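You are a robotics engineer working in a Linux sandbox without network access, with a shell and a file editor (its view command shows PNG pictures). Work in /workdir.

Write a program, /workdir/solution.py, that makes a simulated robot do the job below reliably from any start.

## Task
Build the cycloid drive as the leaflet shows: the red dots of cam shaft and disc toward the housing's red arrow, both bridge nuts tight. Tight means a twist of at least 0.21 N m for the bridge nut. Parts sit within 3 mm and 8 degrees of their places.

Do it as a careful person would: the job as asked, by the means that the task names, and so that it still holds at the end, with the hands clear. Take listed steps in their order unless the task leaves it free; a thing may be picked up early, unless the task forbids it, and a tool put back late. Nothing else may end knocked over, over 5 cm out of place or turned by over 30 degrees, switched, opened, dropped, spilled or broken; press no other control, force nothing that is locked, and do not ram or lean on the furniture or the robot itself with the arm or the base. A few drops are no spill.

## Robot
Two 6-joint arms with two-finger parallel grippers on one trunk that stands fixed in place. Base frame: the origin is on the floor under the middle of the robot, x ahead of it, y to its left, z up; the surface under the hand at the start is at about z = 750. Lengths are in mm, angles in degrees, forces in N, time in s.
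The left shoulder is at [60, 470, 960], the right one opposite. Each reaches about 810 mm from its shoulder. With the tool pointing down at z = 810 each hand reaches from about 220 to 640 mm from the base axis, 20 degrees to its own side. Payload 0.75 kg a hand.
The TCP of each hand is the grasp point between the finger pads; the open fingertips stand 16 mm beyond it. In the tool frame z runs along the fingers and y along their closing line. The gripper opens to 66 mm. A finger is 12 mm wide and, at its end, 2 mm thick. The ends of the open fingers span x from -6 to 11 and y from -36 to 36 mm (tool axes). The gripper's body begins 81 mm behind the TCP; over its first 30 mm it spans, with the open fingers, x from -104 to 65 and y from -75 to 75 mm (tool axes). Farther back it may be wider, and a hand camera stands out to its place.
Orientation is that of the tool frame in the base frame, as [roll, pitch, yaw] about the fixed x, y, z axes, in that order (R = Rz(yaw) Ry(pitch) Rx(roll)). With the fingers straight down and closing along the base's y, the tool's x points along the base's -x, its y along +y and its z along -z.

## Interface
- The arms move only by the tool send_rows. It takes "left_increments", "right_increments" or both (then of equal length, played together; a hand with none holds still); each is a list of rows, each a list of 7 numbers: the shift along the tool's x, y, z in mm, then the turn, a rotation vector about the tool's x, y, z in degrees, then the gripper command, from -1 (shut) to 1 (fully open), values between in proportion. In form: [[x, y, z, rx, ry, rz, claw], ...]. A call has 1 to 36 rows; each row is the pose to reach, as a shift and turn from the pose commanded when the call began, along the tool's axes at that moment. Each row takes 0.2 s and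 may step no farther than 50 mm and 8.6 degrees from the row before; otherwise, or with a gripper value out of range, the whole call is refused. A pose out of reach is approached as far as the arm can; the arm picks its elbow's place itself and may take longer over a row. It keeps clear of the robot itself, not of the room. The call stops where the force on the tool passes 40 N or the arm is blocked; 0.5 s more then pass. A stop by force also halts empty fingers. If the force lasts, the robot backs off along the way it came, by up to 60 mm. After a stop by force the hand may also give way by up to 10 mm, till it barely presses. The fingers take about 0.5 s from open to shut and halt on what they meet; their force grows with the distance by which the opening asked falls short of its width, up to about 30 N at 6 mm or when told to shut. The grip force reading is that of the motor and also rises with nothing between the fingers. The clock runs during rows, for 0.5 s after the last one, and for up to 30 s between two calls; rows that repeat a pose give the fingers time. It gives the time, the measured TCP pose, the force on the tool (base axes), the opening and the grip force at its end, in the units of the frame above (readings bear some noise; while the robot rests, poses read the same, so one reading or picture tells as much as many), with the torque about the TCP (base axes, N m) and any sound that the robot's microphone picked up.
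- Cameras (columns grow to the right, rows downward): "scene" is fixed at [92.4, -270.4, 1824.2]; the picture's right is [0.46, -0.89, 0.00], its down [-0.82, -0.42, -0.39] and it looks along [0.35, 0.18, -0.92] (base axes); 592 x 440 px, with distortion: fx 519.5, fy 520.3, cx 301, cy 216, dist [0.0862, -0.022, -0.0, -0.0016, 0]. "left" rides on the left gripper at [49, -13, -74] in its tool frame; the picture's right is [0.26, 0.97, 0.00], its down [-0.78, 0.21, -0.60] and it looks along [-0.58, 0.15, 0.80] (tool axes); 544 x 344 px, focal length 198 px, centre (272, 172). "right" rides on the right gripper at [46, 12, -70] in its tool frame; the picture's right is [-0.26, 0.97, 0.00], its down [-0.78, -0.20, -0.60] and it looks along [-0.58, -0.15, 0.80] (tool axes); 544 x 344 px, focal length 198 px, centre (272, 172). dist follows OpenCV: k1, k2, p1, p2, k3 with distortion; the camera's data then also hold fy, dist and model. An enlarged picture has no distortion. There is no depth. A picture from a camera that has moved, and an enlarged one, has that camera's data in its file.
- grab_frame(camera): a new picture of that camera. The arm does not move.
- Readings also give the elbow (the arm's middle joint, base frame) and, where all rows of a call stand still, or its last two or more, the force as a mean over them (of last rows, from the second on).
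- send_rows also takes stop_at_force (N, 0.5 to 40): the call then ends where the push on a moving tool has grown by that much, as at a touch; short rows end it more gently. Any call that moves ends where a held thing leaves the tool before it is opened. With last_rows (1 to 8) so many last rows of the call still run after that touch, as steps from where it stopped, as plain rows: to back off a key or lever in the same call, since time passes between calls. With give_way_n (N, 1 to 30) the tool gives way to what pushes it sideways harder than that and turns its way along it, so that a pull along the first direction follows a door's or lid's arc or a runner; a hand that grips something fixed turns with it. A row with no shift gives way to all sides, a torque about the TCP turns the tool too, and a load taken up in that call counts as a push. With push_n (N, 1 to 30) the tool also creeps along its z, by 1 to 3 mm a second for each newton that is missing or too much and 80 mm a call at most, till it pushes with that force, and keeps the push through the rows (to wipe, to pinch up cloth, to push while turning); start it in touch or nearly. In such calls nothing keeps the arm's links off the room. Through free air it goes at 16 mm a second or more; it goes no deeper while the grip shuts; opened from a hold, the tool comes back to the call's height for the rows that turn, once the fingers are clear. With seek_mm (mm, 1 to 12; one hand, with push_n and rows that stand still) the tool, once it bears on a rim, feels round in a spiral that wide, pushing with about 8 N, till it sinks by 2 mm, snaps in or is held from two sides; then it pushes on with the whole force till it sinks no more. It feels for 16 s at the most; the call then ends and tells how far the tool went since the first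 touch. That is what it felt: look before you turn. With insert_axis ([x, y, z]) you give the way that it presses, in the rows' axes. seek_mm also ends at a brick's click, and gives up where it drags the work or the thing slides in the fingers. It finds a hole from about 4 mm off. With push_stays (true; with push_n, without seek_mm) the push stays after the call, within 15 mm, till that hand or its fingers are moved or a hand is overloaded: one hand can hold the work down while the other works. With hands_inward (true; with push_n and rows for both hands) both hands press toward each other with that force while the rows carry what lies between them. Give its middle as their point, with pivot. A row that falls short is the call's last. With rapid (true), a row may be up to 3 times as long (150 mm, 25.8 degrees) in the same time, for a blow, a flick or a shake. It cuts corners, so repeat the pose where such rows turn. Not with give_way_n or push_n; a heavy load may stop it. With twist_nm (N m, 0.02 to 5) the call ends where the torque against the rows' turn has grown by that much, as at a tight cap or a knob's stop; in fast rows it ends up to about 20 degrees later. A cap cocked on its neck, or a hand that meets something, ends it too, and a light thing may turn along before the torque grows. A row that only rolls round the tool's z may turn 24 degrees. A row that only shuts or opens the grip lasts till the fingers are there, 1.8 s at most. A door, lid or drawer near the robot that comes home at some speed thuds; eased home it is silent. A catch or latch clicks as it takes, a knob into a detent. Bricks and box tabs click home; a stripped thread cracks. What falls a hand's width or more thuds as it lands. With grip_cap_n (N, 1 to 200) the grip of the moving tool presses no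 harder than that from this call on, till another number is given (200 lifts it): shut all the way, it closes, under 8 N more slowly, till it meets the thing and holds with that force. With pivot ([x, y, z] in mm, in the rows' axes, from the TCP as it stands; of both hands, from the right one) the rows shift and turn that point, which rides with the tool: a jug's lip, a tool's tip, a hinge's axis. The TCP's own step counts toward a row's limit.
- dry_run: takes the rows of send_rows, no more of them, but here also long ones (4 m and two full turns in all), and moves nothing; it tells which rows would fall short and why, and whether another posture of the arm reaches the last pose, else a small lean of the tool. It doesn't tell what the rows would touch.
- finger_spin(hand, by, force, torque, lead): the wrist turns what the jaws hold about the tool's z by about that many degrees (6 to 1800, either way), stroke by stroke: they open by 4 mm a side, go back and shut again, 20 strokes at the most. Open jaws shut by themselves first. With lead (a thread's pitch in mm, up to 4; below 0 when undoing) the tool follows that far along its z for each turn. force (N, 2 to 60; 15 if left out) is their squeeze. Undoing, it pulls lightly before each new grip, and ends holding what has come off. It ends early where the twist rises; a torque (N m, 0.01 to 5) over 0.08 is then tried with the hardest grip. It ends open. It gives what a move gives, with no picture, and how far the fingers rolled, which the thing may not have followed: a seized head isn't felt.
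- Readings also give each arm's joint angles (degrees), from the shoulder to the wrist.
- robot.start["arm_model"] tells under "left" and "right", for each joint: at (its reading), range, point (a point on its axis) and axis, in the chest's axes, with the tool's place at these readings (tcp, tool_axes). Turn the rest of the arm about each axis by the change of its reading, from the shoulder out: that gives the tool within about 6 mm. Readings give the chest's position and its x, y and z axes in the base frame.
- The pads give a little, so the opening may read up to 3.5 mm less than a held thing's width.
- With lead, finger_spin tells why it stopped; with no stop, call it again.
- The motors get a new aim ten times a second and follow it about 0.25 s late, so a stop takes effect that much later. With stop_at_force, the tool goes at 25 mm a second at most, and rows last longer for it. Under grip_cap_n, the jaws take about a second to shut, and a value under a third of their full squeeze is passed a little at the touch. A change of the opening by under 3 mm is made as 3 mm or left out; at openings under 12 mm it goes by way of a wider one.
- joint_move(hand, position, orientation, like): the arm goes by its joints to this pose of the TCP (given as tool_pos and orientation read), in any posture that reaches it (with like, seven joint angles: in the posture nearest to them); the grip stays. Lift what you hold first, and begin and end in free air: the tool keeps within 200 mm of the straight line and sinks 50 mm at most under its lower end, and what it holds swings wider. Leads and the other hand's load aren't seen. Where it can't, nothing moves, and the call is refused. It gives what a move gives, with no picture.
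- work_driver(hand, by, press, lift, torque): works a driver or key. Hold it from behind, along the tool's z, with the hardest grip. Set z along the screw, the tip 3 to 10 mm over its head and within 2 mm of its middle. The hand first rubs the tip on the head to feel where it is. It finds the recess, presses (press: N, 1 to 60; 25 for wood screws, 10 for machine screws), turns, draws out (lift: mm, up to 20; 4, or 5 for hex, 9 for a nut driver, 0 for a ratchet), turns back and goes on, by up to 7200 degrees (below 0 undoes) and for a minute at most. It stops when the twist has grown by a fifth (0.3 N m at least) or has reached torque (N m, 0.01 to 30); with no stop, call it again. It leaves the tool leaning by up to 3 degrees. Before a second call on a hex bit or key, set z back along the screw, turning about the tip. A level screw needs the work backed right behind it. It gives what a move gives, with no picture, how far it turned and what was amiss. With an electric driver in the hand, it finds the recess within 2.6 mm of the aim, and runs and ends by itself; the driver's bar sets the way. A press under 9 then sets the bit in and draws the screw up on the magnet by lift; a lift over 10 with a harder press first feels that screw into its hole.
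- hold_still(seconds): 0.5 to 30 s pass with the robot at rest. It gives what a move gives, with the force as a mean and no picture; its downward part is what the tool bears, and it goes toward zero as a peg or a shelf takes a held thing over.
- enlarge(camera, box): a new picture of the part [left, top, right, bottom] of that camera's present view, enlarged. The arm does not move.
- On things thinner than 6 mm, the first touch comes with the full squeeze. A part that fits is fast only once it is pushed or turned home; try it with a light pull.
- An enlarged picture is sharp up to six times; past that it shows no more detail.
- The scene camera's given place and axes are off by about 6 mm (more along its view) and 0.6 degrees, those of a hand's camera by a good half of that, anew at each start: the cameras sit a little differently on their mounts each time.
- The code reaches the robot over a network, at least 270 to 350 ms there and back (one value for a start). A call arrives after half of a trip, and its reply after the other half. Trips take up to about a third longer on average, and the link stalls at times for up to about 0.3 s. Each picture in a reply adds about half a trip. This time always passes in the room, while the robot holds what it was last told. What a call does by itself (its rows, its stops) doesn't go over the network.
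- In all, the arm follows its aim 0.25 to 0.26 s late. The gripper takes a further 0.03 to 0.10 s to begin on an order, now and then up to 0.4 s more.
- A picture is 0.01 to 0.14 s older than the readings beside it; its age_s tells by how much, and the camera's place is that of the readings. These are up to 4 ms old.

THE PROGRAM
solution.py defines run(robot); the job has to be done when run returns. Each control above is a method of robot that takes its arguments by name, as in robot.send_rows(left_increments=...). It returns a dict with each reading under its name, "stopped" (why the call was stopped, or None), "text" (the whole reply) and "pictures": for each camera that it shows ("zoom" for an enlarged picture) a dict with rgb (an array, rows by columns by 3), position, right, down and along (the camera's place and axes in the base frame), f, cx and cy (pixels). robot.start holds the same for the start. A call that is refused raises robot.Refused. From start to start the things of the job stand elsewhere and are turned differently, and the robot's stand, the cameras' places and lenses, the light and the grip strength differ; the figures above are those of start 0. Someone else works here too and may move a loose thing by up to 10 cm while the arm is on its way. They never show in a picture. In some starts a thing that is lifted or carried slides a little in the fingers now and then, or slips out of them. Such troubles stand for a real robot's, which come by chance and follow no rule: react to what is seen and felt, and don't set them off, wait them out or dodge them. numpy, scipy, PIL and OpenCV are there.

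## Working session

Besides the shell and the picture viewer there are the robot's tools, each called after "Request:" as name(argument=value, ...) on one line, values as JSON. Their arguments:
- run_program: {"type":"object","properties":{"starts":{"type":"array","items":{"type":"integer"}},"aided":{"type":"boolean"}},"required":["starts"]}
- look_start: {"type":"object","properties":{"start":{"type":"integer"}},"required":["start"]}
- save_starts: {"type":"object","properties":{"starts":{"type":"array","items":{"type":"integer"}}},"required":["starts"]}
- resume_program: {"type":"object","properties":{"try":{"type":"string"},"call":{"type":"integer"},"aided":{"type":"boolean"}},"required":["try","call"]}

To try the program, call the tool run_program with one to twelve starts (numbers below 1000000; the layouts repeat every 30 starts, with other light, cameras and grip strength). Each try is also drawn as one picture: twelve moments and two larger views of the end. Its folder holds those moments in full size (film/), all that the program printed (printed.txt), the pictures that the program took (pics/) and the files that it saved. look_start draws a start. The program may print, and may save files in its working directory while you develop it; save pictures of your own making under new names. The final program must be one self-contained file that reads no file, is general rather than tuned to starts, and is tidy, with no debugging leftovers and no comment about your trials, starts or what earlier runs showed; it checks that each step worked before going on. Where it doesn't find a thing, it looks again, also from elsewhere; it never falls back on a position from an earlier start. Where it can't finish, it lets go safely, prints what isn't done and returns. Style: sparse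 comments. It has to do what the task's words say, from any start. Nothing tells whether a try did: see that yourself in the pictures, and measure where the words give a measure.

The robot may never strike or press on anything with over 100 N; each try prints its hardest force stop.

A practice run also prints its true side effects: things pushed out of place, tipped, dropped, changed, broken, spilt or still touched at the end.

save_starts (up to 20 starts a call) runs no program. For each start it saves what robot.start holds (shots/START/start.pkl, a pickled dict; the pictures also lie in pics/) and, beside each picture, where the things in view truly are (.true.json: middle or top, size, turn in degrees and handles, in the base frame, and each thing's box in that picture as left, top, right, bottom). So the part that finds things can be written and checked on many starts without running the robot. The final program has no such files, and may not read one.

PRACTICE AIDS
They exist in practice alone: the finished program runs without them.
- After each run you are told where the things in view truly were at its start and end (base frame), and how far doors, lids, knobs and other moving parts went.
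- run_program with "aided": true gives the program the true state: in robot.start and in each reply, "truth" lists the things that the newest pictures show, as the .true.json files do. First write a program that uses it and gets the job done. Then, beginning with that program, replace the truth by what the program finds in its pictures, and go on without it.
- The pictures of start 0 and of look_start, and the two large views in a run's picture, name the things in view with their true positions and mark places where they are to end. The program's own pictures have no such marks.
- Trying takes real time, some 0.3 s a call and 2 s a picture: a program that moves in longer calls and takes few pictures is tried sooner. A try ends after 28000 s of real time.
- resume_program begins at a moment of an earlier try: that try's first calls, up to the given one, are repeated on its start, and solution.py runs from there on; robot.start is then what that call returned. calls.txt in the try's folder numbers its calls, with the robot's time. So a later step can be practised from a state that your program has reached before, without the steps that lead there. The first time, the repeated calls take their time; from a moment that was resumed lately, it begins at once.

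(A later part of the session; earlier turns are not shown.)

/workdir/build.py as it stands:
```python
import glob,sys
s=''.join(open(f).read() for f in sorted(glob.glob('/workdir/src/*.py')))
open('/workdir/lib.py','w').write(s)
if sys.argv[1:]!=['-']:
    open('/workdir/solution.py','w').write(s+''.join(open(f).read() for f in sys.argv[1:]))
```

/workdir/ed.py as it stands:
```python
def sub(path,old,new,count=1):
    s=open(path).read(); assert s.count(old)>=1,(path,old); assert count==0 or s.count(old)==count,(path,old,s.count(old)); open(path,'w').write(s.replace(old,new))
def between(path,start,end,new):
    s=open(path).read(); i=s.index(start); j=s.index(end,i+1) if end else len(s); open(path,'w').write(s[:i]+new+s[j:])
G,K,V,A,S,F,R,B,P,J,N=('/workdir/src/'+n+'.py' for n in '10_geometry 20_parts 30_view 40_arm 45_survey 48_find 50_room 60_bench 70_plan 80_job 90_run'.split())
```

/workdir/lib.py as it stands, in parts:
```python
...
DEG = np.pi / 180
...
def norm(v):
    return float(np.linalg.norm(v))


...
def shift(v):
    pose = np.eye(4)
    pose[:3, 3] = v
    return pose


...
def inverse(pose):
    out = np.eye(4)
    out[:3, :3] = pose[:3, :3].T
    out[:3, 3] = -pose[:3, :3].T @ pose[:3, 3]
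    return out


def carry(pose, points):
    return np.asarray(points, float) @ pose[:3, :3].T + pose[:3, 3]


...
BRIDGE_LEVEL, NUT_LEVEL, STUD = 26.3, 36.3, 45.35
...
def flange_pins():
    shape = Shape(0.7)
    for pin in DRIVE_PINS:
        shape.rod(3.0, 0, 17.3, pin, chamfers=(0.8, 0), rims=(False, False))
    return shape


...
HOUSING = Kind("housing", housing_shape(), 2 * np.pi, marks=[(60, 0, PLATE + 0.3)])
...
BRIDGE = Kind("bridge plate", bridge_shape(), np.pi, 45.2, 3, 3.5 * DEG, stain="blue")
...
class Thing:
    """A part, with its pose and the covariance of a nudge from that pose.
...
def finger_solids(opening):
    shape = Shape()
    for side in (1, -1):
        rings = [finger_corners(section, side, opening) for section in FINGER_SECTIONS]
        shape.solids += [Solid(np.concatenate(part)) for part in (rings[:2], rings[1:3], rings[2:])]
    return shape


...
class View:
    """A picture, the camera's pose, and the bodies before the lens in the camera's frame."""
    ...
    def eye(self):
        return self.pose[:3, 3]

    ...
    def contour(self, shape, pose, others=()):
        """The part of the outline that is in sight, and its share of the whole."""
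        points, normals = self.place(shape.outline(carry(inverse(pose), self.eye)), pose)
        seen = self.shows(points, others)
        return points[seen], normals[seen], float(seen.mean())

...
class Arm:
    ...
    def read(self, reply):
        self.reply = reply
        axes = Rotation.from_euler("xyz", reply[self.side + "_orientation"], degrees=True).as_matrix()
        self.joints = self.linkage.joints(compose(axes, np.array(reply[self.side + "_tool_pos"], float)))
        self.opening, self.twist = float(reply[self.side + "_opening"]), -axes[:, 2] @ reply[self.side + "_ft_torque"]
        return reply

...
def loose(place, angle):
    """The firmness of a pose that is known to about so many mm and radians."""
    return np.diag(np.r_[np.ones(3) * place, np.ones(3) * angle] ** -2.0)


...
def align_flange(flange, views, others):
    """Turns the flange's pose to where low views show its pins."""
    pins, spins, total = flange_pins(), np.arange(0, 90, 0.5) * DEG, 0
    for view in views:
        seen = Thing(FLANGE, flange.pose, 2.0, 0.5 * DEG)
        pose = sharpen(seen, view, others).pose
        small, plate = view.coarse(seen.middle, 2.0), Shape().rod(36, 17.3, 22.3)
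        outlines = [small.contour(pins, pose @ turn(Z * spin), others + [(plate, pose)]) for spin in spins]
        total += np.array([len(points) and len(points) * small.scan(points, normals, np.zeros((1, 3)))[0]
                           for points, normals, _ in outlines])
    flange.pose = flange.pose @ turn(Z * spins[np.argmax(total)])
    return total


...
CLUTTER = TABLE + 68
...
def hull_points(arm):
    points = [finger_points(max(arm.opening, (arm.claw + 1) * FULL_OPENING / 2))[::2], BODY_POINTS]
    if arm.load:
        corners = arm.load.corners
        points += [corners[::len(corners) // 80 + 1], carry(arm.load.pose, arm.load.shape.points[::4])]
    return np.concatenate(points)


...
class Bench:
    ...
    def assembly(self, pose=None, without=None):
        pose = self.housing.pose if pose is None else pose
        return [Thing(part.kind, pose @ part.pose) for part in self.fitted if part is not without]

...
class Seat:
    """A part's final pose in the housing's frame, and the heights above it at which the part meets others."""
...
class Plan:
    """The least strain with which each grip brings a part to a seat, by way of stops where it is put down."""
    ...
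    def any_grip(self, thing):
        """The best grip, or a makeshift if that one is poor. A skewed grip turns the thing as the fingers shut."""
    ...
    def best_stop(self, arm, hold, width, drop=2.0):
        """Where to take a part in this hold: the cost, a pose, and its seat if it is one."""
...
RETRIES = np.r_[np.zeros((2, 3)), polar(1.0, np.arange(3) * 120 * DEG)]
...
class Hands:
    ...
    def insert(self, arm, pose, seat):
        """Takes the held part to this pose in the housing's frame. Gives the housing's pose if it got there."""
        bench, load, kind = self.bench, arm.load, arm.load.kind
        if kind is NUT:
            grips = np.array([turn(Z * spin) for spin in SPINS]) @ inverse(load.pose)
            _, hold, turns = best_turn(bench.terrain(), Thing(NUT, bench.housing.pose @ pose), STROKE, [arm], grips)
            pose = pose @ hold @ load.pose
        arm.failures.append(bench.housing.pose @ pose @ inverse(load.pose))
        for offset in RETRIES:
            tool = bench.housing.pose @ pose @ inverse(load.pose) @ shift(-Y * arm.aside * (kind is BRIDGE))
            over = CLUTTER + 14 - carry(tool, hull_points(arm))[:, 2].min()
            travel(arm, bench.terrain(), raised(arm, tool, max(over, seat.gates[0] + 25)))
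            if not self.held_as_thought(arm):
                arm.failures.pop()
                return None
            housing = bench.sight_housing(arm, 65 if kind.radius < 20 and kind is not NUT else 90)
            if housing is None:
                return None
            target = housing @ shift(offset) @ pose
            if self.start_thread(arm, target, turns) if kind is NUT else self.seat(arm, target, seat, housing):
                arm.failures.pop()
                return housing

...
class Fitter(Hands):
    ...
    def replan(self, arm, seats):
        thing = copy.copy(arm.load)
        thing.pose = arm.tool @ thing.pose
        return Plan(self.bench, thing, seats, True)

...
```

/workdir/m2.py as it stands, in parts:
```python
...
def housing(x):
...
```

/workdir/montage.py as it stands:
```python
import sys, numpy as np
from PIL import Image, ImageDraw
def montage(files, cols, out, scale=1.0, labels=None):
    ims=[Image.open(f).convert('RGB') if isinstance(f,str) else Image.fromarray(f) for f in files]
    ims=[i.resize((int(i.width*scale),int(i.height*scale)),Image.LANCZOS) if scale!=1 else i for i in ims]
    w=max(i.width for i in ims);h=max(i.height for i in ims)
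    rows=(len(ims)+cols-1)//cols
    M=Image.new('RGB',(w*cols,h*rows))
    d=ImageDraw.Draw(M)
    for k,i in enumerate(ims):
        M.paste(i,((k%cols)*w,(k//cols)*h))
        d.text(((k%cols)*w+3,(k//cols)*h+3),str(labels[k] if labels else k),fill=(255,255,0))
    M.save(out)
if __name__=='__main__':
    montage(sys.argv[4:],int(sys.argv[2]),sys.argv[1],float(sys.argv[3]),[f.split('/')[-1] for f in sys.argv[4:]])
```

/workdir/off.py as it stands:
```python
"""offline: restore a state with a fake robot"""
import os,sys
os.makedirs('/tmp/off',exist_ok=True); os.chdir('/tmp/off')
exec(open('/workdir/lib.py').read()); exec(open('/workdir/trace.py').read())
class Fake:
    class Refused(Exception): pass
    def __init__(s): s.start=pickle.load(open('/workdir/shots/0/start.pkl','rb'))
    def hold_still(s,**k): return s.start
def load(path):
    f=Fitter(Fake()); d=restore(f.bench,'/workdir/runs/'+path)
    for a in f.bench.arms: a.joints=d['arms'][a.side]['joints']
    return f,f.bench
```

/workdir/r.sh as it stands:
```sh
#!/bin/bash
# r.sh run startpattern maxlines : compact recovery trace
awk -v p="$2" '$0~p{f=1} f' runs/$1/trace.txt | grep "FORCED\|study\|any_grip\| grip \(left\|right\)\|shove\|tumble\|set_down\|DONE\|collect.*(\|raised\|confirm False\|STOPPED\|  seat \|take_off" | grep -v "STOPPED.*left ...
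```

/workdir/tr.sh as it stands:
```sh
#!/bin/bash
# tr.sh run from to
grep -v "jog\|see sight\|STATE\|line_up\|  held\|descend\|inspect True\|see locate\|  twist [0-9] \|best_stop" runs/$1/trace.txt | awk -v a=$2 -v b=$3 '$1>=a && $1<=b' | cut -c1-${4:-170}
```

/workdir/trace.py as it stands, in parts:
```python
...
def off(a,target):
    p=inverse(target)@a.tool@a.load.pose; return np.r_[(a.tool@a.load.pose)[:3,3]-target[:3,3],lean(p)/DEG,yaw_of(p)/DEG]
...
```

```bash
cd /workdir && ./tr.sh 048_start136 2011 2116 170 | head -50; echo ....; ./tr.sh 048_start136 2278 2366 170 | head -50
```

```text
  2011 #1051   grip right bridge plate [ 463. -181.  755.] lean 0 tilt 0 [-0.71 -0.76 -1.21 -0.31 -0.14 -0.05] F[-7. -5.  3.] op45.4
  2019 #1056   see follow_housing housing k205 sc 0.80 sh 0.37 d [ 0.57 -0.39  0.95  0.1  -0.12 -0.09]
  2019 #1056   see follow_housing housing k206 sc 0.45 sh 0.37 d [ 0.91 -0.36  1.57  0.03 -0.31 -1.49]
  2019 #1056   see follow_housing housing k207 sc 0.51 sh 0.38 d [-0.41 -0.67 -0.41  0.09 -0.09  2.24]
  2019 #1056   see follow_housing housing k208 sc 0.32 sh 0.32 d [0. 0. 0. 0. 0. 0.]
  2019 #1056   see follow_housing housing k209 sc 0.13 sh 0.20 d [0. 0. 0. 0. 0. 0.]
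  2019 #1056   see follow_housing housing k210 sc 0.11 sh 0.34 d [0. 0. 0. 0. 0. 0.]
  2019 #1056   follow_housing [397.11 -95.05 750.  ] -37.39574848367615
  2019 #1056   insert False F[ 8.  6. -2.] op45.4
  2027 #1061   see follow_housing housing k213 sc 0.79 sh 0.33 d [-0.05  0.12  0.81  0.11 -0.09 -0.  ]
  2027 #1061   see follow_housing housing k214 sc 0.56 sh 0.35 d [ 1.56  0.16  1.33  0.01 -0.24 -2.57]
  2027 #1061   see follow_housing housing k215 sc 0.31 sh 0.30 d [0. 0. 0. 0. 0. 0.]
  2027 #1061   see follow_housing housing k216 sc 0.12 sh 0.34 d [0. 0. 0. 0. 0. 0.]
  2027 #1061   see follow_housing housing k217 sc 0.51 sh 0.36 d [-1.03 -0.11 -0.26  0.02 -0.11  2.35]
  2027 #1061   see follow_housing housing k218 sc 0.12 sh 0.21 d [0. 0. 0. 0. 0. 0.]
  2027 #1061   follow_housing [397.06 -94.93 750.  ] -37.39588594497664
  2027 #1061   insert False F[ 8.  5. -3.] op45.4
  2036 #1066   see follow_housing housing k221 sc 0.80 sh 0.33 d [ 0.27  0.23  0.79  0.14 -0.08 -0.  ]
  2036 #1066   see follow_housing housing k222 sc 0.49 sh 0.36 d [ 1.15  0.24  1.45  0.05 -0.3  -1.85]
  2036 #1066   see follow_housing housing k223 sc 0.46 sh 0.36 d [ 0.17 -0.23 -0.51  0.06 -0.09  1.6 ]
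  2036 #1066   see follow_housing housing k224 sc 0.29 sh 0.32 d [0. 0. 0. 0. 0. 0.]
  2036 #1066   see follow_housing housing k225 sc 0.12 sh 0.32 d [0. 0. 0. 0. 0. 0.]
  2036 #1066   see follow_housing housing k226 sc 0.14 sh 0.18 d [0. 0. 0. 0. 0. 0.]
  2036 #1066   follow_housing [397.34 -94.7  750.  ] -37.39880018429429
  2036 #1066   insert False F[ 8.  6. -1.] op45.4
  2044 #1071   see follow_housing housing k229 sc 0.81 sh 0.34 d [-0.23  0.08  0.73  0.11 -0.1  -0.03]
  2044 #1071   see follow_housing housing k230 sc 0.50 sh 0.35 d [ 0.75  0.23  1.48 -0.03 -0.2  -2.12]
  2044 #1071   see follow_housing housing k231 sc 0.49 sh 0.36 d [-1.04 -0.24 -0.41  0.03 -0.05  2.04]
  2044 #1071   see follow_housing housing k232 sc 0.30 sh 0.31 d [0. 0. 0. 0. 0. 0.]
  2044 #1071   see follow_housing housing k233 sc 0.13 sh 0.33 d [0. 0. 0. 0. 0. 0.]
  2044 #1071   see follow_housing housing k234 sc 0.29 sh 0.39 d [0. 0. 0. 0. 0. 0.]
  2044 #1071   follow_housing [397.11 -94.62 750.  ] -37.427883360900005
  2044 #1071   insert False F[ 7.  5. -2.] op45.4
  2053 #1076   see follow_housing housing k237 sc 0.82 sh 0.36 d [-0.07 -0.15  0.86  0.09 -0.06  0.02]
  2053 #1076   see follow_housing housing k238 sc 0.33 sh 0.41 d [0. 0. 0. 0. 0. 0.]
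  2053 #1076   see follow_housing housing k239 sc 0.31 sh 0.31 d [0. 0. 0. 0. 0. 0.]
  2053 #1076   see follow_housing housing k240 sc 0.46 sh 0.37 d [-0.4  -0.69 -0.68 -0.   -0.08  1.8 ]
  2053 #1076   see follow_housing housing k241 sc 0.14 sh 0.21 d [0. 0. 0. 0. 0. 0.]
  2053 #1076   see follow_housing housing k242 sc 0.11 sh 0.33 d [0. 0. 0. 0. 0. 0.]
  2053 #1076   follow_housing [397.04 -94.77 750.  ] -37.40348071079489
  2053 #1076   insert False F[ 8.  5. -2.] op45.4
  2057 #1078   inspect False [ 5.02  0.48 20.41] [-0. -0. -1.]
  2057 #1078   insert False F[-8. -7. -1.] op45.4
  2064 #1083   see follow_housing housing k246 sc 0.79 sh 0.36 d [ 0.02 -0.07  1.06  0.11 -0.14 -0.  ]
  2064 #1083   see follow_housing housing k247 sc 0.48 sh 0.36 d [ 0.86  0.11  1.57 -0.01 -0.3  -1.82]
  2064 #1083   see follow_housing housing k248 sc 0.31 sh 0.33 d [0. 0. 0. 0. 0. 0.]
  2064 #1083   see follow_housing housing k249 sc 0.47 sh 0.37 d [-0.3  -0.48 -0.74  0.04 -0.08  1.68]
  2064 #1083   see follow_housing housing k250 sc 0.13 sh 0.19 d [0. 0. 0. 0. 0. 0.]
  2064 #1083   see follow_housing housing k251 sc 0.13 sh 0.33 d [0. 0. 0. 0. 0. 0.]
  2064 #1083   follow_housing [397.06 -94.84 750.  ] -37.408479578289985
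....
  2278 #1211   study bridge plate k297 n2 sc 0.92 [ 455.27 -208.48  754.92] lean 0.3 d [ 0.93  0.36 -0.08 -0.27  0.1  -0.04]
  2278 #1211   any_grip 48.4 right width 45.2 at [0. 0. 4.] hand tilt 0
  2284 #1214   see grip bridge plate k299 sc 0.93 sh 0.77 d [-0.25 -0.51  1.39 -0.54  0.26 -0.07]
  2291 #1218   grip right bridge plate [ 455. -208.  755.] lean 0 tilt 0 [-0.26 -0.16 -1.3   0.06 -0.06 -0.16] F[-2. -1.  5.] op45.4
  2299 #1223   see follow_housing housing k302 sc 0.79 sh 0.35 d [-0.03 -0.07  0.79  0.1  -0.09 -0.01]
  2299 #1223   see follow_housing housing k303 sc 0.50 sh 0.36 d [ 1.01  0.05  1.48 -0.01 -0.25 -2.04]
  2299 #1223   see follow_housing housing k304 sc 0.45 sh 0.37 d [-0.31 -0.59 -0.75 -0.04 -0.05  1.65]
  2299 #1223   see follow_housing housing k305 sc 0.30 sh 0.32 d [0. 0. 0. 0. 0. 0.]
  2299 #1223   see follow_housing housing k306 sc 0.12 sh 0.19 d [0. 0. 0. 0. 0. 0.]
  2299 #1223   see follow_housing housing k307 sc 0.13 sh 0.23 d [0. 0. 0. 0. 0. 0.]
  2299 #1223   follow_housing [397.18 -94.78 750.  ] -37.392981817703195
  2299 #1223   insert False F[ 7.  6. -1.] op45.4
  2308 #1228   see follow_housing housing k310 sc 0.80 sh 0.35 d [-0.15 -0.06  0.85  0.08 -0.1  -0.01]
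  2308 #1228   see follow_housing housing k311 sc 0.56 sh 0.36 d [ 1.14  0.01  1.55 -0.02 -0.22 -2.4 ]
  2308 #1228   see follow_housing housing k312 sc 0.50 sh 0.36 d [-0.94 -0.36 -0.49  0.02 -0.03  2.08]
  2308 #1228   see follow_housing housing k313 sc 0.30 sh 0.32 d [0. 0. 0. 0. 0. 0.]
  2308 #1228   see follow_housing housing k314 sc 0.12 sh 0.33 d [0. 0. 0. 0. 0. 0.]
  2308 #1228   see follow_housing housing k315 sc 0.13 sh 0.19 d [0. 0. 0. 0. 0. 0.]
  2308 #1228   follow_housing [397.03 -94.84 750.  ] -37.40174607557675
  2308 #1228   insert False F[ 8.  5. -3.] op45.4
  2316 #1233   see follow_housing housing k318 sc 0.81 sh 0.33 d [ 0.02 -0.01  0.74  0.09 -0.09 -0.01]
  2316 #1233   see follow_housing housing k319 sc 0.34 sh 0.41 d [0. 0. 0. 0. 0. 0.]
  2316 #1233   see follow_housing housing k320 sc 0.47 sh 0.36 d [-0.34 -0.52 -0.76 -0.   -0.08  1.79]
  2316 #1233   see follow_housing housing k321 sc 0.30 sh 0.32 d [0. 0. 0. 0. 0. 0.]
  2316 #1233   see follow_housing housing k322 sc 0.24 sh 0.36 d [0. 0. 0. 0. 0. 0.]
  2316 #1233   see follow_housing housing k323 sc 0.11 sh 0.34 d [0. 0. 0. 0. 0. 0.]
  2316 #1233   follow_housing [397.04 -94.85 750.  ] -37.41045013398727
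  2316 #1233   insert False F[ 9.  6. -1.] op45.4
  2325 #1238   see follow_housing housing k326 sc 0.80 sh 0.32 d [ 0.09  0.21  0.81  0.12 -0.08  0.03]
  2325 #1238   see follow_housing housing k327 sc 0.57 sh 0.38 d [ 1.87 -2.7   1.39  0.   -0.19 -2.73]
  2325 #1238   see follow_housing housing k328 sc 0.46 sh 0.36 d [-0.19 -0.2  -0.59 -0.01 -0.06  1.75]
  2325 #1238   see follow_housing housing k329 sc 0.31 sh 0.31 d [0. 0. 0. 0. 0. 0.]
  2325 #1238   see follow_housing housing k330 sc 0.12 sh 0.32 d [0. 0. 0. 0. 0. 0.]
  2325 #1238   see follow_housing housing k331 sc 0.13 sh 0.23 d [0. 0. 0. 0. 0. 0.]
  2325 #1238   follow_housing [397.14 -94.64 750.  ] -37.380652820750484
  2325 #1238   insert False F[ 8.  6. -1.] op45.4
  2333 #1243   see follow_housing housing k334 sc 0.79 sh 0.36 d [ 0.01 -0.12  0.88  0.09 -0.09 -0.05]
  2333 #1243   see follow_housing housing k335 sc 0.31 sh 0.33 d [0. 0. 0. 0. 0. 0.]
  2333 #1243   see follow_housing housing k336 sc 0.32 sh 0.42 d [0. 0. 0. 0. 0. 0.]
  2333 #1243   see follow_housing housing k337 sc 0.48 sh 0.37 d [-0.5  -0.49 -0.77  0.06 -0.08  1.87]
  2333 #1243   see follow_housing housing k338 sc 0.13 sh 0.21 d [0. 0. 0. 0. 0. 0.]
  2333 #1243   see follow_housing housing k339 sc 0.12 sh 0.33 d [0. 0. 0. 0. 0. 0.]
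  2333 #1243   follow_housing [397.14 -94.76 750.  ] -37.427669817505794
  2333 #1243   insert False F[ 7.  6. -1.] op45.4
  2342 #1248   see follow_housing housing k342 sc 0.80 sh 0.35 d [-0.16  0.    0.9   0.1  -0.12  0.03]
  2342 #1248   see follow_housing housing k343 sc 0.33 sh 0.41 d [0. 0. 0. 0. 0. 0.]
  2342 #1248   see follow_housing housing k344 sc 0.50 sh 0.36 d [-0.99 -0.28 -0.45  0.05 -0.08  2.16]
  2342 #1248   see follow_housing housing k345 sc 0.29 sh 0.32 d [0. 0. 0. 0. 0. 0.]
  2342 #1248   see follow_housing housing k346 sc 0.12 sh 0.33 d [0. 0. 0. 0. 0. 0.]
  2342 #1248   see follow_housing housing k347 sc 0.14 sh 0.20 d [0. 0. 0. 0. 0. 0.]
```

```bash
cd /workdir && ls runs/048_start118 | grep -v "^k\|state_f" ; ls runs/048_start118/film; python3 montage.py v/m.png 2 1 runs/048_start118/k272* runs/048_start118/k273* runs/048_start118/k265* runs/048_start118/k253*
```

```text
calls.txt
end_truth.pkl
film
film.png
pics
printed.txt
solution.py
state_bush.pkl
state_disc.pkl
state_nogrip2002.pkl
state_pins.pkl
state_shaft.pkl
state_v1056.pkl
state_v1414.pkl
state_v1582.pkl
state_v1667.pkl
state_v1993.pkl
state_v696.pkl
state_v745.pkl
state_v842.pkl
state_v894.pkl
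trace.txt
views_1056.pkl
views_1414.pkl
views_1582.pkl
views_1667.pkl
views_1993.pkl
views_696.pkl
views_745.pkl
views_842.pkl
views_894.pkl
00_0s.png
01_91s.png
02_196s.png
03_346s.png
04_664s.png
05_1020s.png
06_1401s.png
07_1913s.png
08_2634s.png
09_3079s.png
10_3598s.png
11_3869s.png
```

```bash
cd /workdir && awk '$1>=2011 && $1<=2030' runs/048_start136/trace.txt | grep -v "follow_housing housing" | cut -c1-160; python3 montage.py v/m2.png 2 1 runs/048_start136/k203* runs/048_start136/k204* runs/048_start136/k205* runs/048_start136/k212*; grep -h "see sight_housing" runs/048_start1{06,07,09,20}/trace.txt | tail -5 | cut -c1-140
```

```text
  2011 #1051   grip right bridge plate [ 463. -181.  755.] lean 0 tilt 0 [-0.71 -0.76 -1.21 -0.31 -0.14 -0.05] F[-7. -5.  3.] op45.4
  2011 #1051   best_stop right 9.2 seat [397. -95. 802.] 0
  2011 #1051   best_stop right 9.2 seat [397. -95. 802.] 0
  2014 #1053   held bridge plate k203 sc 0.87 sh 0.73 d [ 0.19  0.43 -0.22  0.17  0.01  0.42]
  2014 #1053   inspect True [ 4.56  0.44 16.28] [-0.    0.01 -1.  ]
  2014 #1054   see sight_housing housing k204 sc 0.41 sh 0.04 d [0. 0. 0. 0. 0. 0.]
  2019 #1056   follow_housing [397.11 -95.05 750.  ] -37.39574848367615
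  2019 #1056   insert False F[ 8.  6. -2.] op45.4
  2019 #1056   best_stop right 12.2 seat [397. -95. 802.] 0
  2023 #1058   held bridge plate k211 sc 0.87 sh 0.73 d [ 0.12  0.02 -0.04 -0.16 -0.01 -0.02]
  2023 #1058   inspect True [ 4.68  0.45 16.24] [-0.    0.01 -1.  ]
  2023 #1059   see sight_housing housing k212 sc 0.41 sh 0.04 d [0. 0. 0. 0. 0. 0.]
  2027 #1061   follow_housing [397.06 -94.93 750.  ] -37.39588594497664
  2027 #1061   insert False F[ 8.  5. -3.] op45.4
  2027 #1061   best_stop right 15.2 seat [397. -95. 802.] 0
  2278 #1152   see sight_housing housing k240 sc 0.83 sh 0.16 d [-0.26 -1.01 -0.16 -0.09 -0.01 -0.15]
  2302 #1165   see sight_housing housing k242 sc 0.78 sh 0.32 d [-0.1   0.62 -0.07 -0.43 -0.15 -0.12]
  2302 #1167   see sight_housing housing k244 sc 0.81 sh 0.29 d [ 0.1  -0.48 -0.19 -0.22 -0.16  0.08]
  2650 #1354   see sight_housing housing k261 sc 0.60 sh 0.05 d [-0.17  1.21  0.13 -0.03  0.02 -0.09]
  2679 #1373   see sight_housing housing k267 sc 0.88 sh 0.28 d [ 0.18 -0.31  0.07  0.13  0.08  0.09]
```

View /workdir/v/m2.png

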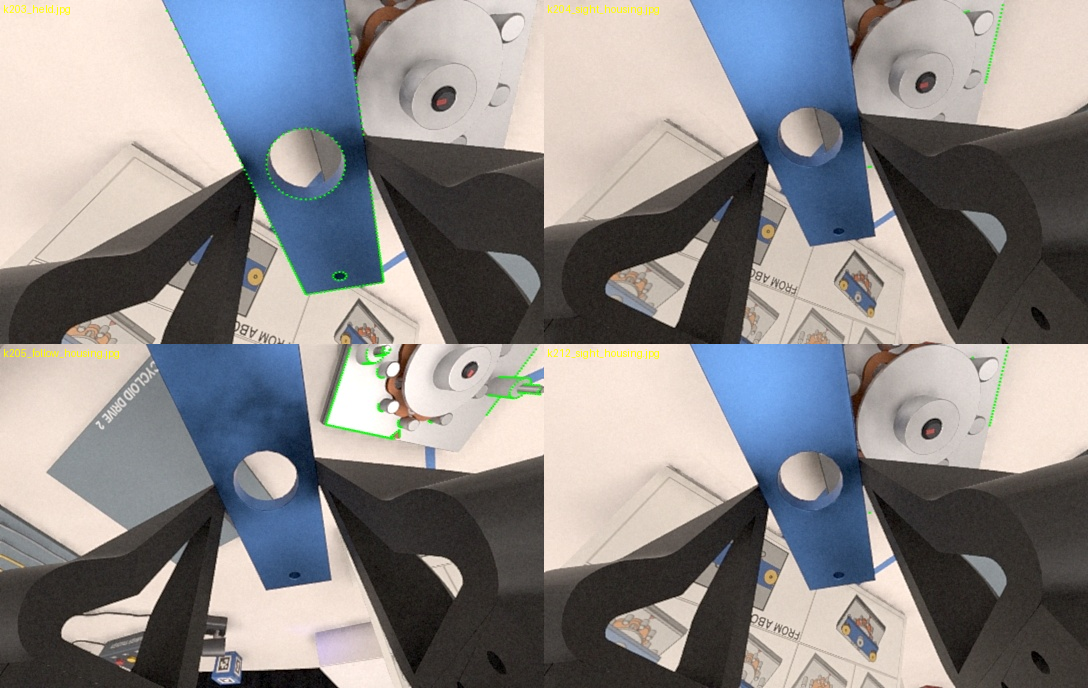

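View /workdir/v/m.png

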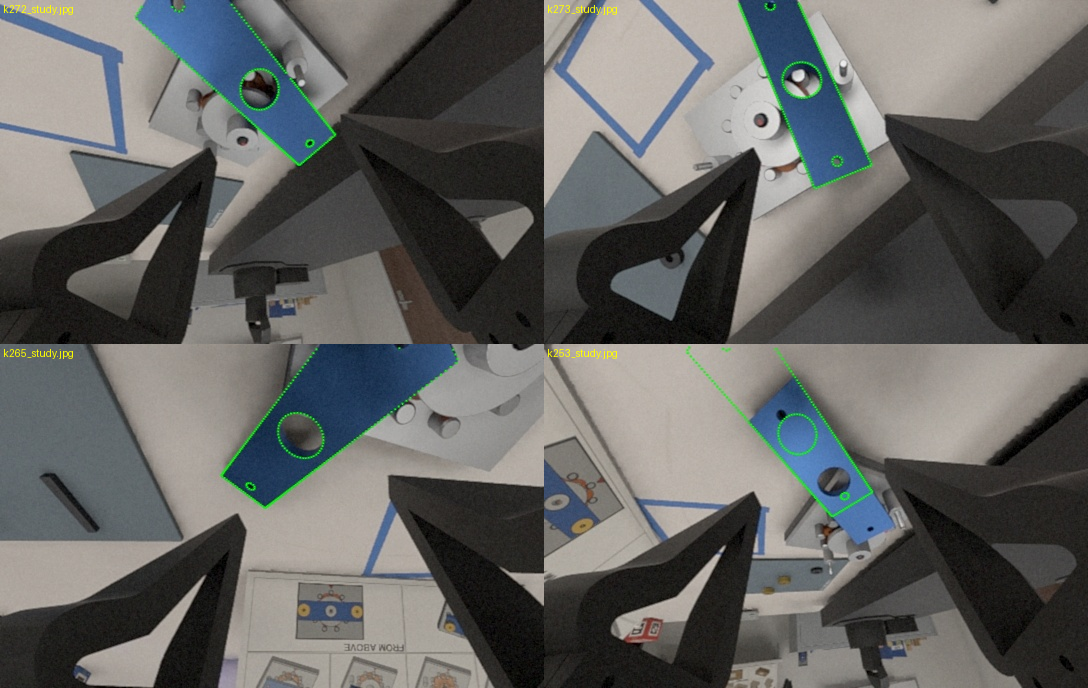

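```bash
cd /workdir && for r in runs/047_start* runs/048_start1{06,07,09,20}; do echo $r $(awk '/STATE flange/{f=1} /STATE bridge/{f=0} f' $r/trace.txt | grep -A2 "held bridge" | grep "see sight_housing" | awk '{print $8"/"$10}' | tr '\n' ' ') '|' $(awk '/STATE flange/{f=1} /STATE bridge/{f=0} f' $r/trace.txt | grep "  enter \| level " | awk '{print $4}' | tr '\n' ' '); done; cat g14.py | head -20
```

```text
runs/047_start100 0.77/0.17 | True True True
runs/047_start102 0.87/0.18 0.85/0.17 | False True True True
runs/047_start103 0.83/0.18 0.82/0.17 0.87/0.18 | False False True True True
runs/047_start104 0.65/0.19 0.63/0.18 0.65/0.19 0.11/0.08 | True False False False
runs/047_start105 0.77/0.17 0.78/0.16 0.75/0.16 | False False True True True
runs/047_start90 0.85/0.18 | True True True
runs/047_start92 0.81/0.17 | True True True
runs/047_start93 0.91/0.20 | True True True
runs/047_start94 0.97/0.07 | True True True
runs/047_start95 0.64/0.16 | True True True
runs/047_start96 |
runs/047_start97 0.65/0.21 0.63/0.16 0.75/0.11 0.77/0.10 0.69/0.11 0.71/0.11 0.69/0.11 0.65/0.11 0.67/0.11 0.73/0.08 | True False False False False False False False False False True True True
runs/048_start106 0.89/0.04 | True True True
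runs/048_start107 0.39/0.06 0.70/0.08 0.71/0.06 | False True True True
runs/048_start109 0.55/0.05 0.71/0.06 | False True True True
runs/048_start120 0.60/0.05 | True True True
exec(open('/workdir/off.py').read())
f,b=load('047_start96/state_f681.pkl')
t=[t for t in b.loose if t.kind is BRIDGE][0]; print(t.middle,lean(t.pose)/DEG,t.pose[:3,2],yaw_of(t.pose)/DEG)
ax=t.pose[:3,2]; t.turn_by(unit(np.cross(Z,ax))*9*DEG); t.pose=shift(np.array([534.5,-210,764.2])-t.middle)@t.pose
seats=[Seat(BRIDGE_LEVEL * Z, 0, (STUD - BRIDGE_LEVEL,))]
t0=time.time(); p=Plan(b,t,seats,True); print(p.any_grip(t).cost,time.time()-t0,len(b.free_spots(t)),b.free_spots(t))
t0=time.time(); c,a,T=best_shove(b.terrain(t),b.arms,t); print(c,a.side,carry(T[0],[3.3,0,16]),carry(T[-1],[3.3,0,16]),tilt_of(T[0])/DEG,time.time()-t0)
for kind in (FLANGE,DISC,NUT,PIN,BUSH):
    u=Thing(kind,standing([476,-89-85-kind.radius-3,750],0.2)); c,a,T=best_shove(b.terrain(t),b.arms,u); print(kind.name,u.middle,c,a.side,carry(T[0],[3.3,0,16]),carry(T[-1],[3.3,0,16]),tilt_of(T[0])/DEG)
for run,st_ in (('047_start104',None),('047_start97',None),('047_start90',None),('047_start93',None)):
    f,b=load(run+'/state_flange.pkl'); t=[t for t in b.loose if t.kind is BRIDGE][0]
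    g=Plan(b,t,seats,True).any_grip(t); a=g.arm; b.loose.remove(t); b.rails.append((Shape().slab(32, 60, -RAILS, 0), t.pose))
    print(run,g.cost,tilt_of(g.hold)/DEG,len(b.free_spots(t)))
    for pitch in (0,4,6,8,10):
        a.load=Thing(BRIDGE,turn(Y*pitch*DEG)@inverse(g.hold)); a.load.origin=t.pose
        c,pose,seat=f.replan(a,seats).best_stop(a,inverse(a.load.pose),45.2); print('  ',pitch,round(c,1),pose[:3,3].round(),seat is not None,round(yaw_of(pose)/DEG),round(yaw_of(t.pose)/DEG))
```

```bash
cd /workdir && python3 build.py - && cat > g15.py <<'E'
exec(open('/workdir/off.py').read())
seats=[Seat(BRIDGE_LEVEL * Z, 0, (STUD - BRIDGE_LEVEL,))]
for run in ('047_start104','047_start90'):
    f,b=load(run+'/state_flange.pkl'); t=[t for t in b.loose if t.kind is BRIDGE][0]
    g=Plan(b,t,seats,True).any_grip(t); a=g.arm; b.loose.remove(t)
    a.load=Thing(BRIDGE,inverse(g.hold)); a.opening=45
    c,pose,seat=f.replan(a,seats).best_stop(a,inverse(a.load.pose),45.2)
    tool=pose@inverse(a.load.pose); over=CLUTTER+14-carry(tool,hull_points(a))[:,2].min(); print(run,a.side,over)
    screens=[(finger_solids(45),np.eye(4)),a.load.body]; oth=[p.body for p in b.assembly()]
    for up in (max(over,44),80):
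      for dx in (-90,-60,-30,0,30,60):
        row=[]
        for dy in (-90,-60,-30,0,30,60,90):
            T=shift(Z*up)@tool@shift([dx,dy,0]); v=View(a.wide.image,a.wide.focal,a.wide.centre,T@a.mount,[(s,inverse(a.mount)@p) for s,p in screens])
            row.append(v.contour(HOUSING.shape,b.housing.pose,oth)[2])
        print(up,dx,np.round(row,2))
E
python3 g15.py
```

```text
047_start104 right 29.899999999999977
44 -90 [0.22 0.2  0.11 0.1  0.09 0.25 0.27]
44 -60 [0.23 0.22 0.13 0.17 0.12 0.24 0.26]
44 -30 [0.04 0.05 0.05 0.16 0.11 0.1  0.1 ]
44 0 [0.04 0.05 0.09 0.17 0.11 0.22 0.26]
44 30 [0.07 0.12 0.15 0.17 0.13 0.37 0.29]
44 60 [0.25 0.25 0.21 0.18 0.11 0.35 0.32]
80 -90 [0.22 0.2  0.06 0.04 0.07 0.17 0.26]
80 -60 [0.23 0.21 0.08 0.07 0.12 0.19 0.26]
80 -30 [0.12 0.12 0.08 0.07 0.12 0.14 0.19]
80 0 [0.05 0.06 0.06 0.07 0.12 0.22 0.28]
80 30 [0.09 0.14 0.07 0.07 0.12 0.26 0.28]
80 60 [0.26 0.25 0.11 0.08 0.09 0.24 0.33]
047_start90 right 29.899999999999977
44 -90 [0.22 0.21 0.12 0.11 0.09 0.24 0.27]
44 -60 [0.24 0.22 0.14 0.17 0.13 0.24 0.26]
44 -30 [0.07 0.07 0.06 0.17 0.11 0.11 0.12]
44 0 [0.05 0.06 0.09 0.17 0.13 0.28 0.28]
44 30 [0.09 0.16 0.16 0.18 0.14 0.37 0.29]
44 60 [0.27 0.25 0.22 0.18 0.11 0.35 0.31]
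80 -90 [0.22 0.2  0.06 0.05 0.09 0.17 0.26]
80 -60 [0.23 0.22 0.09 0.07 0.12 0.19 0.26]
80 -30 [0.23 0.18 0.1  0.08 0.13 0.16 0.23]
80 0 [0.07 0.07 0.08 0.08 0.14 0.22 0.3 ]
80 30 [0.12 0.19 0.08 0.08 0.12 0.26 0.29]
80 60 [0.28 0.26 0.12 0.08 0.09 0.24 0.33]
```

```bash
cd /workdir && cp -r src src_bak7 && python3 - <<'E'
exec(open('ed.py').read())
sub(J,'''        for offset in RETRIES:
            tool = bench.housing.pose @ pose @ inverse(load.pose) @ shift(-Y * arm.aside * (kind is BRIDGE))
''','''        for attempt, offset in enumerate(RETRIES):
            was, past = bench.housing.pose, np.array([30, arm.aside, 0]) * (kind is BRIDGE and attempt % 2 == 0)
            tool = was @ pose @ inverse(load.pose) @ shift(past)
''')
sub(J,'''            if housing is None:
                return None
            target = housing @ shift(offset) @ pose
''','''            if norm((bench.housing.pose - was)[:3, 3]) > 12:
                return None
            if housing is None:
                continue
            target = housing @ shift(offset) @ pose
''')
sub(F,'''    pins, spins, total = flange_pins(), np.arange(0, 90, 0.5) * DEG, 0
''','''    pins, spins = flange_pins(), np.arange(0, 90, 0.5) * DEG
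    total = np.zeros(len(spins))
''')
E
for r in 111 117 123 126 127 134 106 107 109 120 118 136; do echo == $r; ./r.sh 048_start$r "STATE disc" 200 110 | grep "FORCED DROP FL\|\['FL'\]\|study FL\|DONE FL\|tumble" | head -14; done; ls runs/048_start*/views_* | wc -l
```

```text
== 111
 1449 #763 study FL k115 n2 sc 0.88 [ 285.33 -421.84 779.35] lean 0.3
 1484 #781 FORCED DROP FL 17 22 [296. -65. 887.] 52 housing [296. -69. 750.]
 1564 #828 study FL k132 n2 sc 0.17 [ 331.73 -147.94 803.12] lean 41.9
 1573 #832 study FL k134 n2 sc 0.12 [ 400.53 -181.77 777.34] lean 41.8
 1743 #934 study FL k136 n2 sc 0.12 [ 646.49 -508.59 771.25] lean 0.0
 1743 #934 ['FL'] [(399, -252, 779, 180, 0.78)]
 1770 #938 study FL k138 n2 sc 0.85 [ 398.95 -251.6 778.48] lean 179.7
 1821 #959 tumble [(array([ 350., -350., 792.]), 67)] hand tilt 67 op63.6
 1862 #979 study FL k147 n2 sc 0.80 [ 351.53 -345.71 788.45] lean 54.2
 1871 #985 ['FL'] [(352, -346, 794, 54, 0.54)]
 1880 #989 study FL k155 n2 sc 0.81 [ 351.53 -345.58 788.85] lean 54.2
 1919 #1007 FORCED DROP FL 20 35 [ 337. -207. 897.] 169 housing [296. -69. 750.]
 1982 #1049 study FL k164 n2 sc 0.86 [ 394.56 -248.92 778.38] lean 179.8
 1991 #1055 ['FL'] [(395, -249, 779, 180, 0.55)]
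== 117
 1326 #665 study FL k110 n2 sc 0.86 [ 327.62 -543.52 778.83] lean 0.3
 1360 #683 FORCED DROP FL 17 24 [ 362. -187. 889.] 148 housing [ 315. -117. 750.]
 1394 #707 ['FL'] [(425, -184, 775, 9, 0.74)]
 1407 #711 study FL k119 n2 sc 0.81 [ 424.2 -184.15 774.62] lean 9.5
 1442 #730 FORCED DROP FL 8 15 [ 376. -144. 887.] 122 housing [ 315. -117. 750.]
 1487 #756 study FL k128 n2 sc 0.17 [ 507.12 -130.03 771.25] lean 0.0
 1500 #760 study FL k130 n2 sc 0.14 [322.46 -0.96 786.22] lean 54.5
 1512 #764 study FL k132 n2 sc 0.16 [497.21 -30.26 786.12] lean 52.3
 1522 #768 study FL k134 n2 sc 0.22 [328.63 -1.73 786.21] lean 54.5
 1531 #772 study FL k136 n2 sc 0.35 [ 328.59 -194.06 790.69] lean 55.4
 1540 #776 study FL k138 n2 sc 0.24 [ 326.71 -198.3 786.17] lean 53.9
 1723 #886 study FL k140 n2 sc 0.78 [ 522.84 -134.26 768.89] lean 179.4
 1732 #892 ['FL'] [(523, -134, 771, 180, 0.53)]
 1732 #892 ['FL'] [(523, -134, 771, 180, 0.53)]
== 123
 1039 #535 study FL k96 n2 sc 0.81 [ 428.09 -437.35 780.05] lean 0.6
 1076 #554 FORCED DROP FL 19 27 [486. -65. 899.] 130 housing [467. -2. 750.]
 1135 #585 study FL k105 n2 sc 0.82 [595.11 39.38 768.22] lean 179.8
 1149 #591 ['FL'] [(595, 39, 771, 180, 0.57)]
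 1161 #595 study FL k113 n2 sc 0.84 [594.96 39.47 768.49] lean 179.8
 1230 #625 tumble [(array([420., 320., 792.]), 67)] hand tilt 67 op62.6
 1259 #641 ['FL'] [(420, 312, 788, 126, 0.68)]
 1272 #645 study FL k122 n2 sc 0.79 [420.62 313.75 787.84] lean 54.3
== 126
 1498 #761 study FL k118 n2 sc 0.80 [ 435.88 -404.01 780.4 ] lean 0.1
 1534 #779 FORCED DROP FL 14 19 [476. -86. 888.] 40 housing [474. -90. 750.]
 1611 #825 study FL k135 n2 sc 0.14 [600.91 19.59 777.36] lean 42.8
 1624 #829 study FL k137 n2 sc 0.13 [614.56 20.8 777.35] lean 42.8
 1637 #834 study FL k139 n2 sc 0.14 [591.11 -61.87 777.44] lean 43.0
 1802 #935 ['FL'] [(553, -249, 775, 138, 0.68)]
 1835 #940 study FL k141 n2 sc 0.60 [ 552.88 -248.53 774.77] lean 138.2
 1878 #962 study FL k143 n2 sc 0.60 [ 552.91 -248.45 774.95] lean 138.1
 1888 #968 ['FL'] [(553, -248, 775, 138, 0.6)]
 1898 #972 study FL k151 n2 sc 0.64 [ 552.97 -248.49 774.7 ] lean 138.1
 1941 #992 tumble [(array([ 430., -440., 793.]), 69)] hand tilt 56 op63.0
 1982 #1014 study FL k160 n2 sc 0.15 [ 543.14 -421.82 793.98] lean 59.4
 1988 #1018 study FL k162 n2 sc 0.13 [ 541.26 -446.45 794.1 ] lean 57.6
 1996 #1022 study FL k164 n2 sc 0.14 [ 366.81 -412.5 785.95] lean 50.4
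== 127
 1139 #579 study FL k95 n2 sc 0.85 [ 331.39 -494.56 779.42] lean 0.4
 1178 #597 FORCED DROP FL 16 22 [ 371. -187. 892.] 84 housing [ 353. -150. 750.]
 1227 #625 study FL k104 n2 sc 0.83 [ 279.57 -331.76 770.65] lean 179.5
 1236 #631 ['FL'] [(280, -332, 771, 180, 0.58)]
 1247 #635 study FL k112 n2 sc 0.87 [ 279.7 -331.69 770.74] lean 179.5
 1282 #651 tumble raised Stopped('stopped in row 9 (right hand): the held thing left the tool; the commanded p
 1327 #675 study FL k121 n2 sc 0.34 [ 284.85 -320.18 777.47] lean 42.8
 1338 #679 study FL k123 n2 sc 0.34 [ 284.99 -320.07 777.4 ] lean 42.6
 1349 #683 study FL k125 n2 sc 0.13 [ 213.46 -192.82 786.17] lean 51.5
 1531 #777 study FL k127 n2 sc 0.21 [584.45 -28.92 785.79] lean 54.8
 1546 #782 study FL k129 n2 sc 0.14 [600.83 473.61 777.34] lean 41.8
 1562 #787 study FL k131 n2 sc 0.21 [576.49 -44.25 786.23] lean 54.8
 1578 #792 study FL k133 n2 sc 0.13 [524.38 459.09 777.84] lean 34.2
 1591 #796 study FL k135 n2 sc 0.13 [523.83 461.26 777.84] lean 34.3
== 134
 1187 #613 study FL k106 n2 sc 0.87 [ 357.8 -413.66 779.84] lean 0.2
 1226 #631 FORCED DROP FL 14 20 [ 431. -120. 895.] 89 housing [416. -84. 750.]
 1267 #656 ['FL'] [(500, -218, 775, 138, 0.81)]
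 1285 #661 study FL k115 n2 sc 0.75 [ 500.58 -218.43 774.95] lean 137.4
 1332 #681 tumble [(array([ 320., -340., 793.]), 69)] hand tilt 56 op62.9
 1376 #707 study FL k124 n2 sc 0.13 [ 409.41 -471.11 786.97] lean 47.1
 1384 #711 study FL k126 n2 sc 0.21 [ 328.34 -333.49 785.74] lean 23.7
 1392 #715 study FL k128 n2 sc 0.21 [ 329.35 -333.33 786.07] lean 44.6
 1400 #719 study FL k130 n2 sc 0.24 [ 328.14 -333.43 786.09] lean 44.6
 1408 #723 study FL k132 n2 sc 0.14 [ 376.07 -192. 790.75] lean 42.0
 1593 #842 ['FL'] [(329, -334, 788, 126, 0.78)]
 1631 #847 study FL k134 n2 sc 0.81 [ 327.38 -335.07 789.1 ] lean 54.4
== 106
 1533 #800 study FL k139 n2 sc 0.85 [ 369.7 -452.53 780.58] lean 0.2
 1570 #818 FORCED DROP FL 15 21 [ 414. -131. 892.] 115 housing [396. -96. 750.]
 1605 #840 study FL k148 n2 sc 0.82 [ 436.58 -191.1 772.82] lean 171.0
 1614 #846 ['FL'] [(437, -191, 773, 171, 0.52)]
 1624 #850 study FL k156 n2 sc 0.86 [ 436.62 -191.14 773.1 ] lean 170.9
 1675 #872 tumble [(array([ 340., -410., 793.]), 68)] hand tilt 67 op63.7
 1733 #902 study FL k165 n2 sc 0.77 [ 340.98 -402.72 789.54] lean 54.4
 1744 #908 ['FL'] [(341, -403, 791, 54, 0.57)]
 1752 #912 study FL k173 n2 sc 0.77 [ 341.03 -402.63 789.81] lean 54.4
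 1792 #930 FORCED DROP FL 25 33 [ 407. -142. 896.] 84 housing [396. -96. 750.]
 1828 #952 study FL k182 n2 sc 0.81 [ 457.14 -249.79 770.77] lean 179.8
 1837 #958 ['FL'] [(457, -250, 771, 180, 0.57)]
 1848 #962 study FL k190 n2 sc 0.84 [ 457.17 -249.76 771.18] lean 179.8
 1899 #983 tumble [(array([ 330., -360., 792.]), 67)] hand tilt 67 op63.7
== 107
 1076 #571 study FL k99 n2 sc 0.77 [ 340.8 -462.73 779.95] lean 0.3
 1111 #589 FORCED DROP FL 17 22 [363. -69. 888.] 76 housing [364. -72. 750.]
 1179 #629 study FL k116 n2 sc 0.16 [383.06 47.45 778.25] lean 45.0
 1189 #633 study FL k118 n2 sc 0.17 [378.2 47.16 778.07] lean 44.5
 1198 #637 study FL k120 n2 sc 0.18 [378.2 47.16 778.07] lean 44.5
 1208 #641 study FL k122 n2 sc 0.16 [393.74 47.56 778.25] lean 45.0
 1217 #645 study FL k124 n2 sc 0.16 [348.48 42.4 777.62] lean 38.4
 1400 #750 study FL k126 n2 sc 0.28 [ 346.44 -296.84 780.71] lean 20.9
 1409 #754 study FL k128 n2 sc 0.30 [ 346.26 -297.08 788.06] lean 18.9
 1409 #754 ['FL'] [(349, -295, 783, 137, 0.81)]
 1433 #758 study FL k130 n2 sc 0.71 [ 349.82 -294.79 782.81] lean 137.2
 1481 #778 tumble [(array([ 330., -340., 792.]), 66)] hand tilt 67 op63.6
 1526 #806 ['FL'] [(330, -332, 794, 55, 0.68)]
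 1539 #810 study FL k139 n2 sc 0.70 [ 330.76 -331.34 789.09] lean 54.2
== 109
 1665 #844 study FL k151 n2 sc 0.85 [ 377.95 -383.24 778.94] lean 0.3
 1705 #863 FORCED DROP FL 16 22 [384. -48. 885.] 106 housing [364. -18. 750.]
 1762 #891 study FL k160 n2 sc 0.84 [ 408.73 -205.59 778. ] lean 179.6
 1774 #897 ['FL'] [(409, -206, 779, 180, 0.58)]
 1784 #901 study FL k168 n2 sc 0.86 [ 408.78 -205.64 777.97] lean 179.6
 1837 #922 tumble [(array([ 340., -330., 792.]), 67)] hand tilt 68 op63.6
 1872 #942 ['FL'] [(338, -326, 793, 53, 0.76)]
 1884 #946 study FL k177 n2 sc 0.78 [ 339.66 -324.18 788.48] lean 54.1
 1923 #964 FORCED DROP FL 16 25 [ 387. -117. 892.] 156 housing [364. -18. 750.]
 1974 #993 ['FL'] [(424, -108, 775, 138, 0.81)]
 1996 #998 study FL k186 n2 sc 0.75 [ 424.49 -109.1 774.1 ] lean 137.6
 2043 #1019 tumble [(array([ 370., -290., 792.]), 66)] hand tilt 68 op63.7
 2089 #1043 study FL k195 n2 sc 0.75 [ 371.13 -284.98 788.01] lean 54.3
 2100 #1049 ['FL'] [(371, -285, 793, 54, 0.61)]
== 120
 1243 #626 study FL k106 n2 sc 0.89 [ 428.93 -538.89 780.18] lean 0.1
 1276 #644 FORCED DROP FL 16 22 [ 439. -168. 890.] 92 housing [ 420. -135. 750.]
 1302 #662 ['FL'] [(466, -263, 771, 0, 0.64)]
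 1313 #666 study FL k115 n2 sc 0.85 [ 465.63 -263.99 770.51] lean 179.7
 1366 #687 tumble [(array([ 380., -450., 792.]), 66)] hand tilt 68 op62.9
 1414 #715 study FL k124 n2 sc 0.29 [ 384.09 -441.12 787.45] lean 19.4
 1414 #715 ['FL'] [(384, -442, 786, 131, 0.66)]
 1428 #719 study FL k126 n2 sc 0.82 [ 384.28 -443.17 789.43] lean 54.4
 1470 #738 FORCED DROP FL 20 31 [ 425. -250. 887.] 134 housing [ 420. -135. 750.]
 1514 #764 study FL k135 n2 sc 0.15 [ 555.62 -362.88 793.52] lean 49.5
 1522 #768 study FL k137 n2 sc 0.15 [ 557.35 -354.71 793.53] lean 49.5
 1697 #868 study FL k139 n2 sc 0.84 [ 589.79 -205.64 770.6 ] lean 179.9
 1706 #874 ['FL'] [(590, -206, 771, 180, 0.49)]
 1706 #874 ['FL'] [(590, -206, 771, 180, 0.49)]
== 118
 1569 #804 study FL k134 n2 sc 0.83 [ 289. -349.44 778.64] lean 0.3
 1607 #822 FORCED DROP FL 11 19 [ 332. -162. 903.] 155 housing [296. -51. 750.]
 1638 #842 ['FL'] [(472, -126, 771, 180, 0.78)]
 1652 #846 study FL k143 n2 sc 0.74 [ 470.94 -125.61 769.11] lean 179.4
 1702 #868 tumble [(array([ 300., -310., 793.]), 69)] hand tilt 55 op62.7
 1753 #898 study FL k152 n2 sc 0.18 [ 308.42 -306.31 784.91] lean 16.1
 1761 #902 study FL k154 n2 sc 0.23 [ 307.21 -305.12 787.63] lean 18.0
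 1772 #906 study FL k156 n2 sc 0.13 [ 383.6 -366.32 785.78] lean 43.8
 1781 #910 study FL k158 n2 sc 0.32 [ 306.75 -305.46 785.57] lean 43.4
 1789 #914 study FL k160 n2 sc 0.16 [ 373.81 -373.71 794.22] lean 53.0
 1797 #918 study FL k162 n2 sc 0.15 [ 376.76 -417.77 794.18] lean 52.2
 1804 #922 study FL k164 n2 sc 0.16 [ 372.77 -401.69 794.19] lean 52.9
 1987 #1029 study FL k166 n2 sc 0.22 [608.11 95.56 771.25] lean 0.0
 1997 #1033 study FL k168 n2 sc 0.23 [606.85 96.33 771.25] lean 0.0
== 136
 1425 #737 study FL k131 n2 sc 0.84 [ 370.95 -451.42 780.4 ] lean 0.1
 1461 #755 FORCED DROP FL 14 21 [ 425. -167. 893.] 145 housing [397. -95. 750.]
 1490 #777 ['FL'] [(441, -231, 771, 0, 0.81)]
 1499 #781 study FL k140 n2 sc 0.87 [ 440.88 -231.11 771.48] lean 0.4
 1535 #799 FORCED DROP FL 16 22 [ 403. -102. 889.] 31 housing [397. -95. 750.]
 1590 #829 study FL k149 n2 sc 0.78 [ 473.59 -234.35 770.34] lean 179.3
 1599 #835 ['FL'] [(474, -234, 771, 180, 0.59)]
 1609 #839 study FL k157 n2 sc 0.80 [ 473.63 -234.37 770.45] lean 179.3
 1661 #860 tumble [(array([ 340., -410., 792.]), 67)] hand tilt 68 op63.6
 1712 #888 study FL k166 n2 sc 0.16 [ 484.87 -371.21 794.77] lean 54.3
 1719 #892 study FL k168 n2 sc 0.72 [ 345. -407.83 789.22] lean 54.2
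 1730 #898 ['FL'] [(345, -408, 790, 54, 0.52)]
 1738 #902 study FL k176 n2 sc 0.72 [ 345.12 -407.57 789.15] lean 54.2
 1794 #932 install DONE FL cpu 147
95
```

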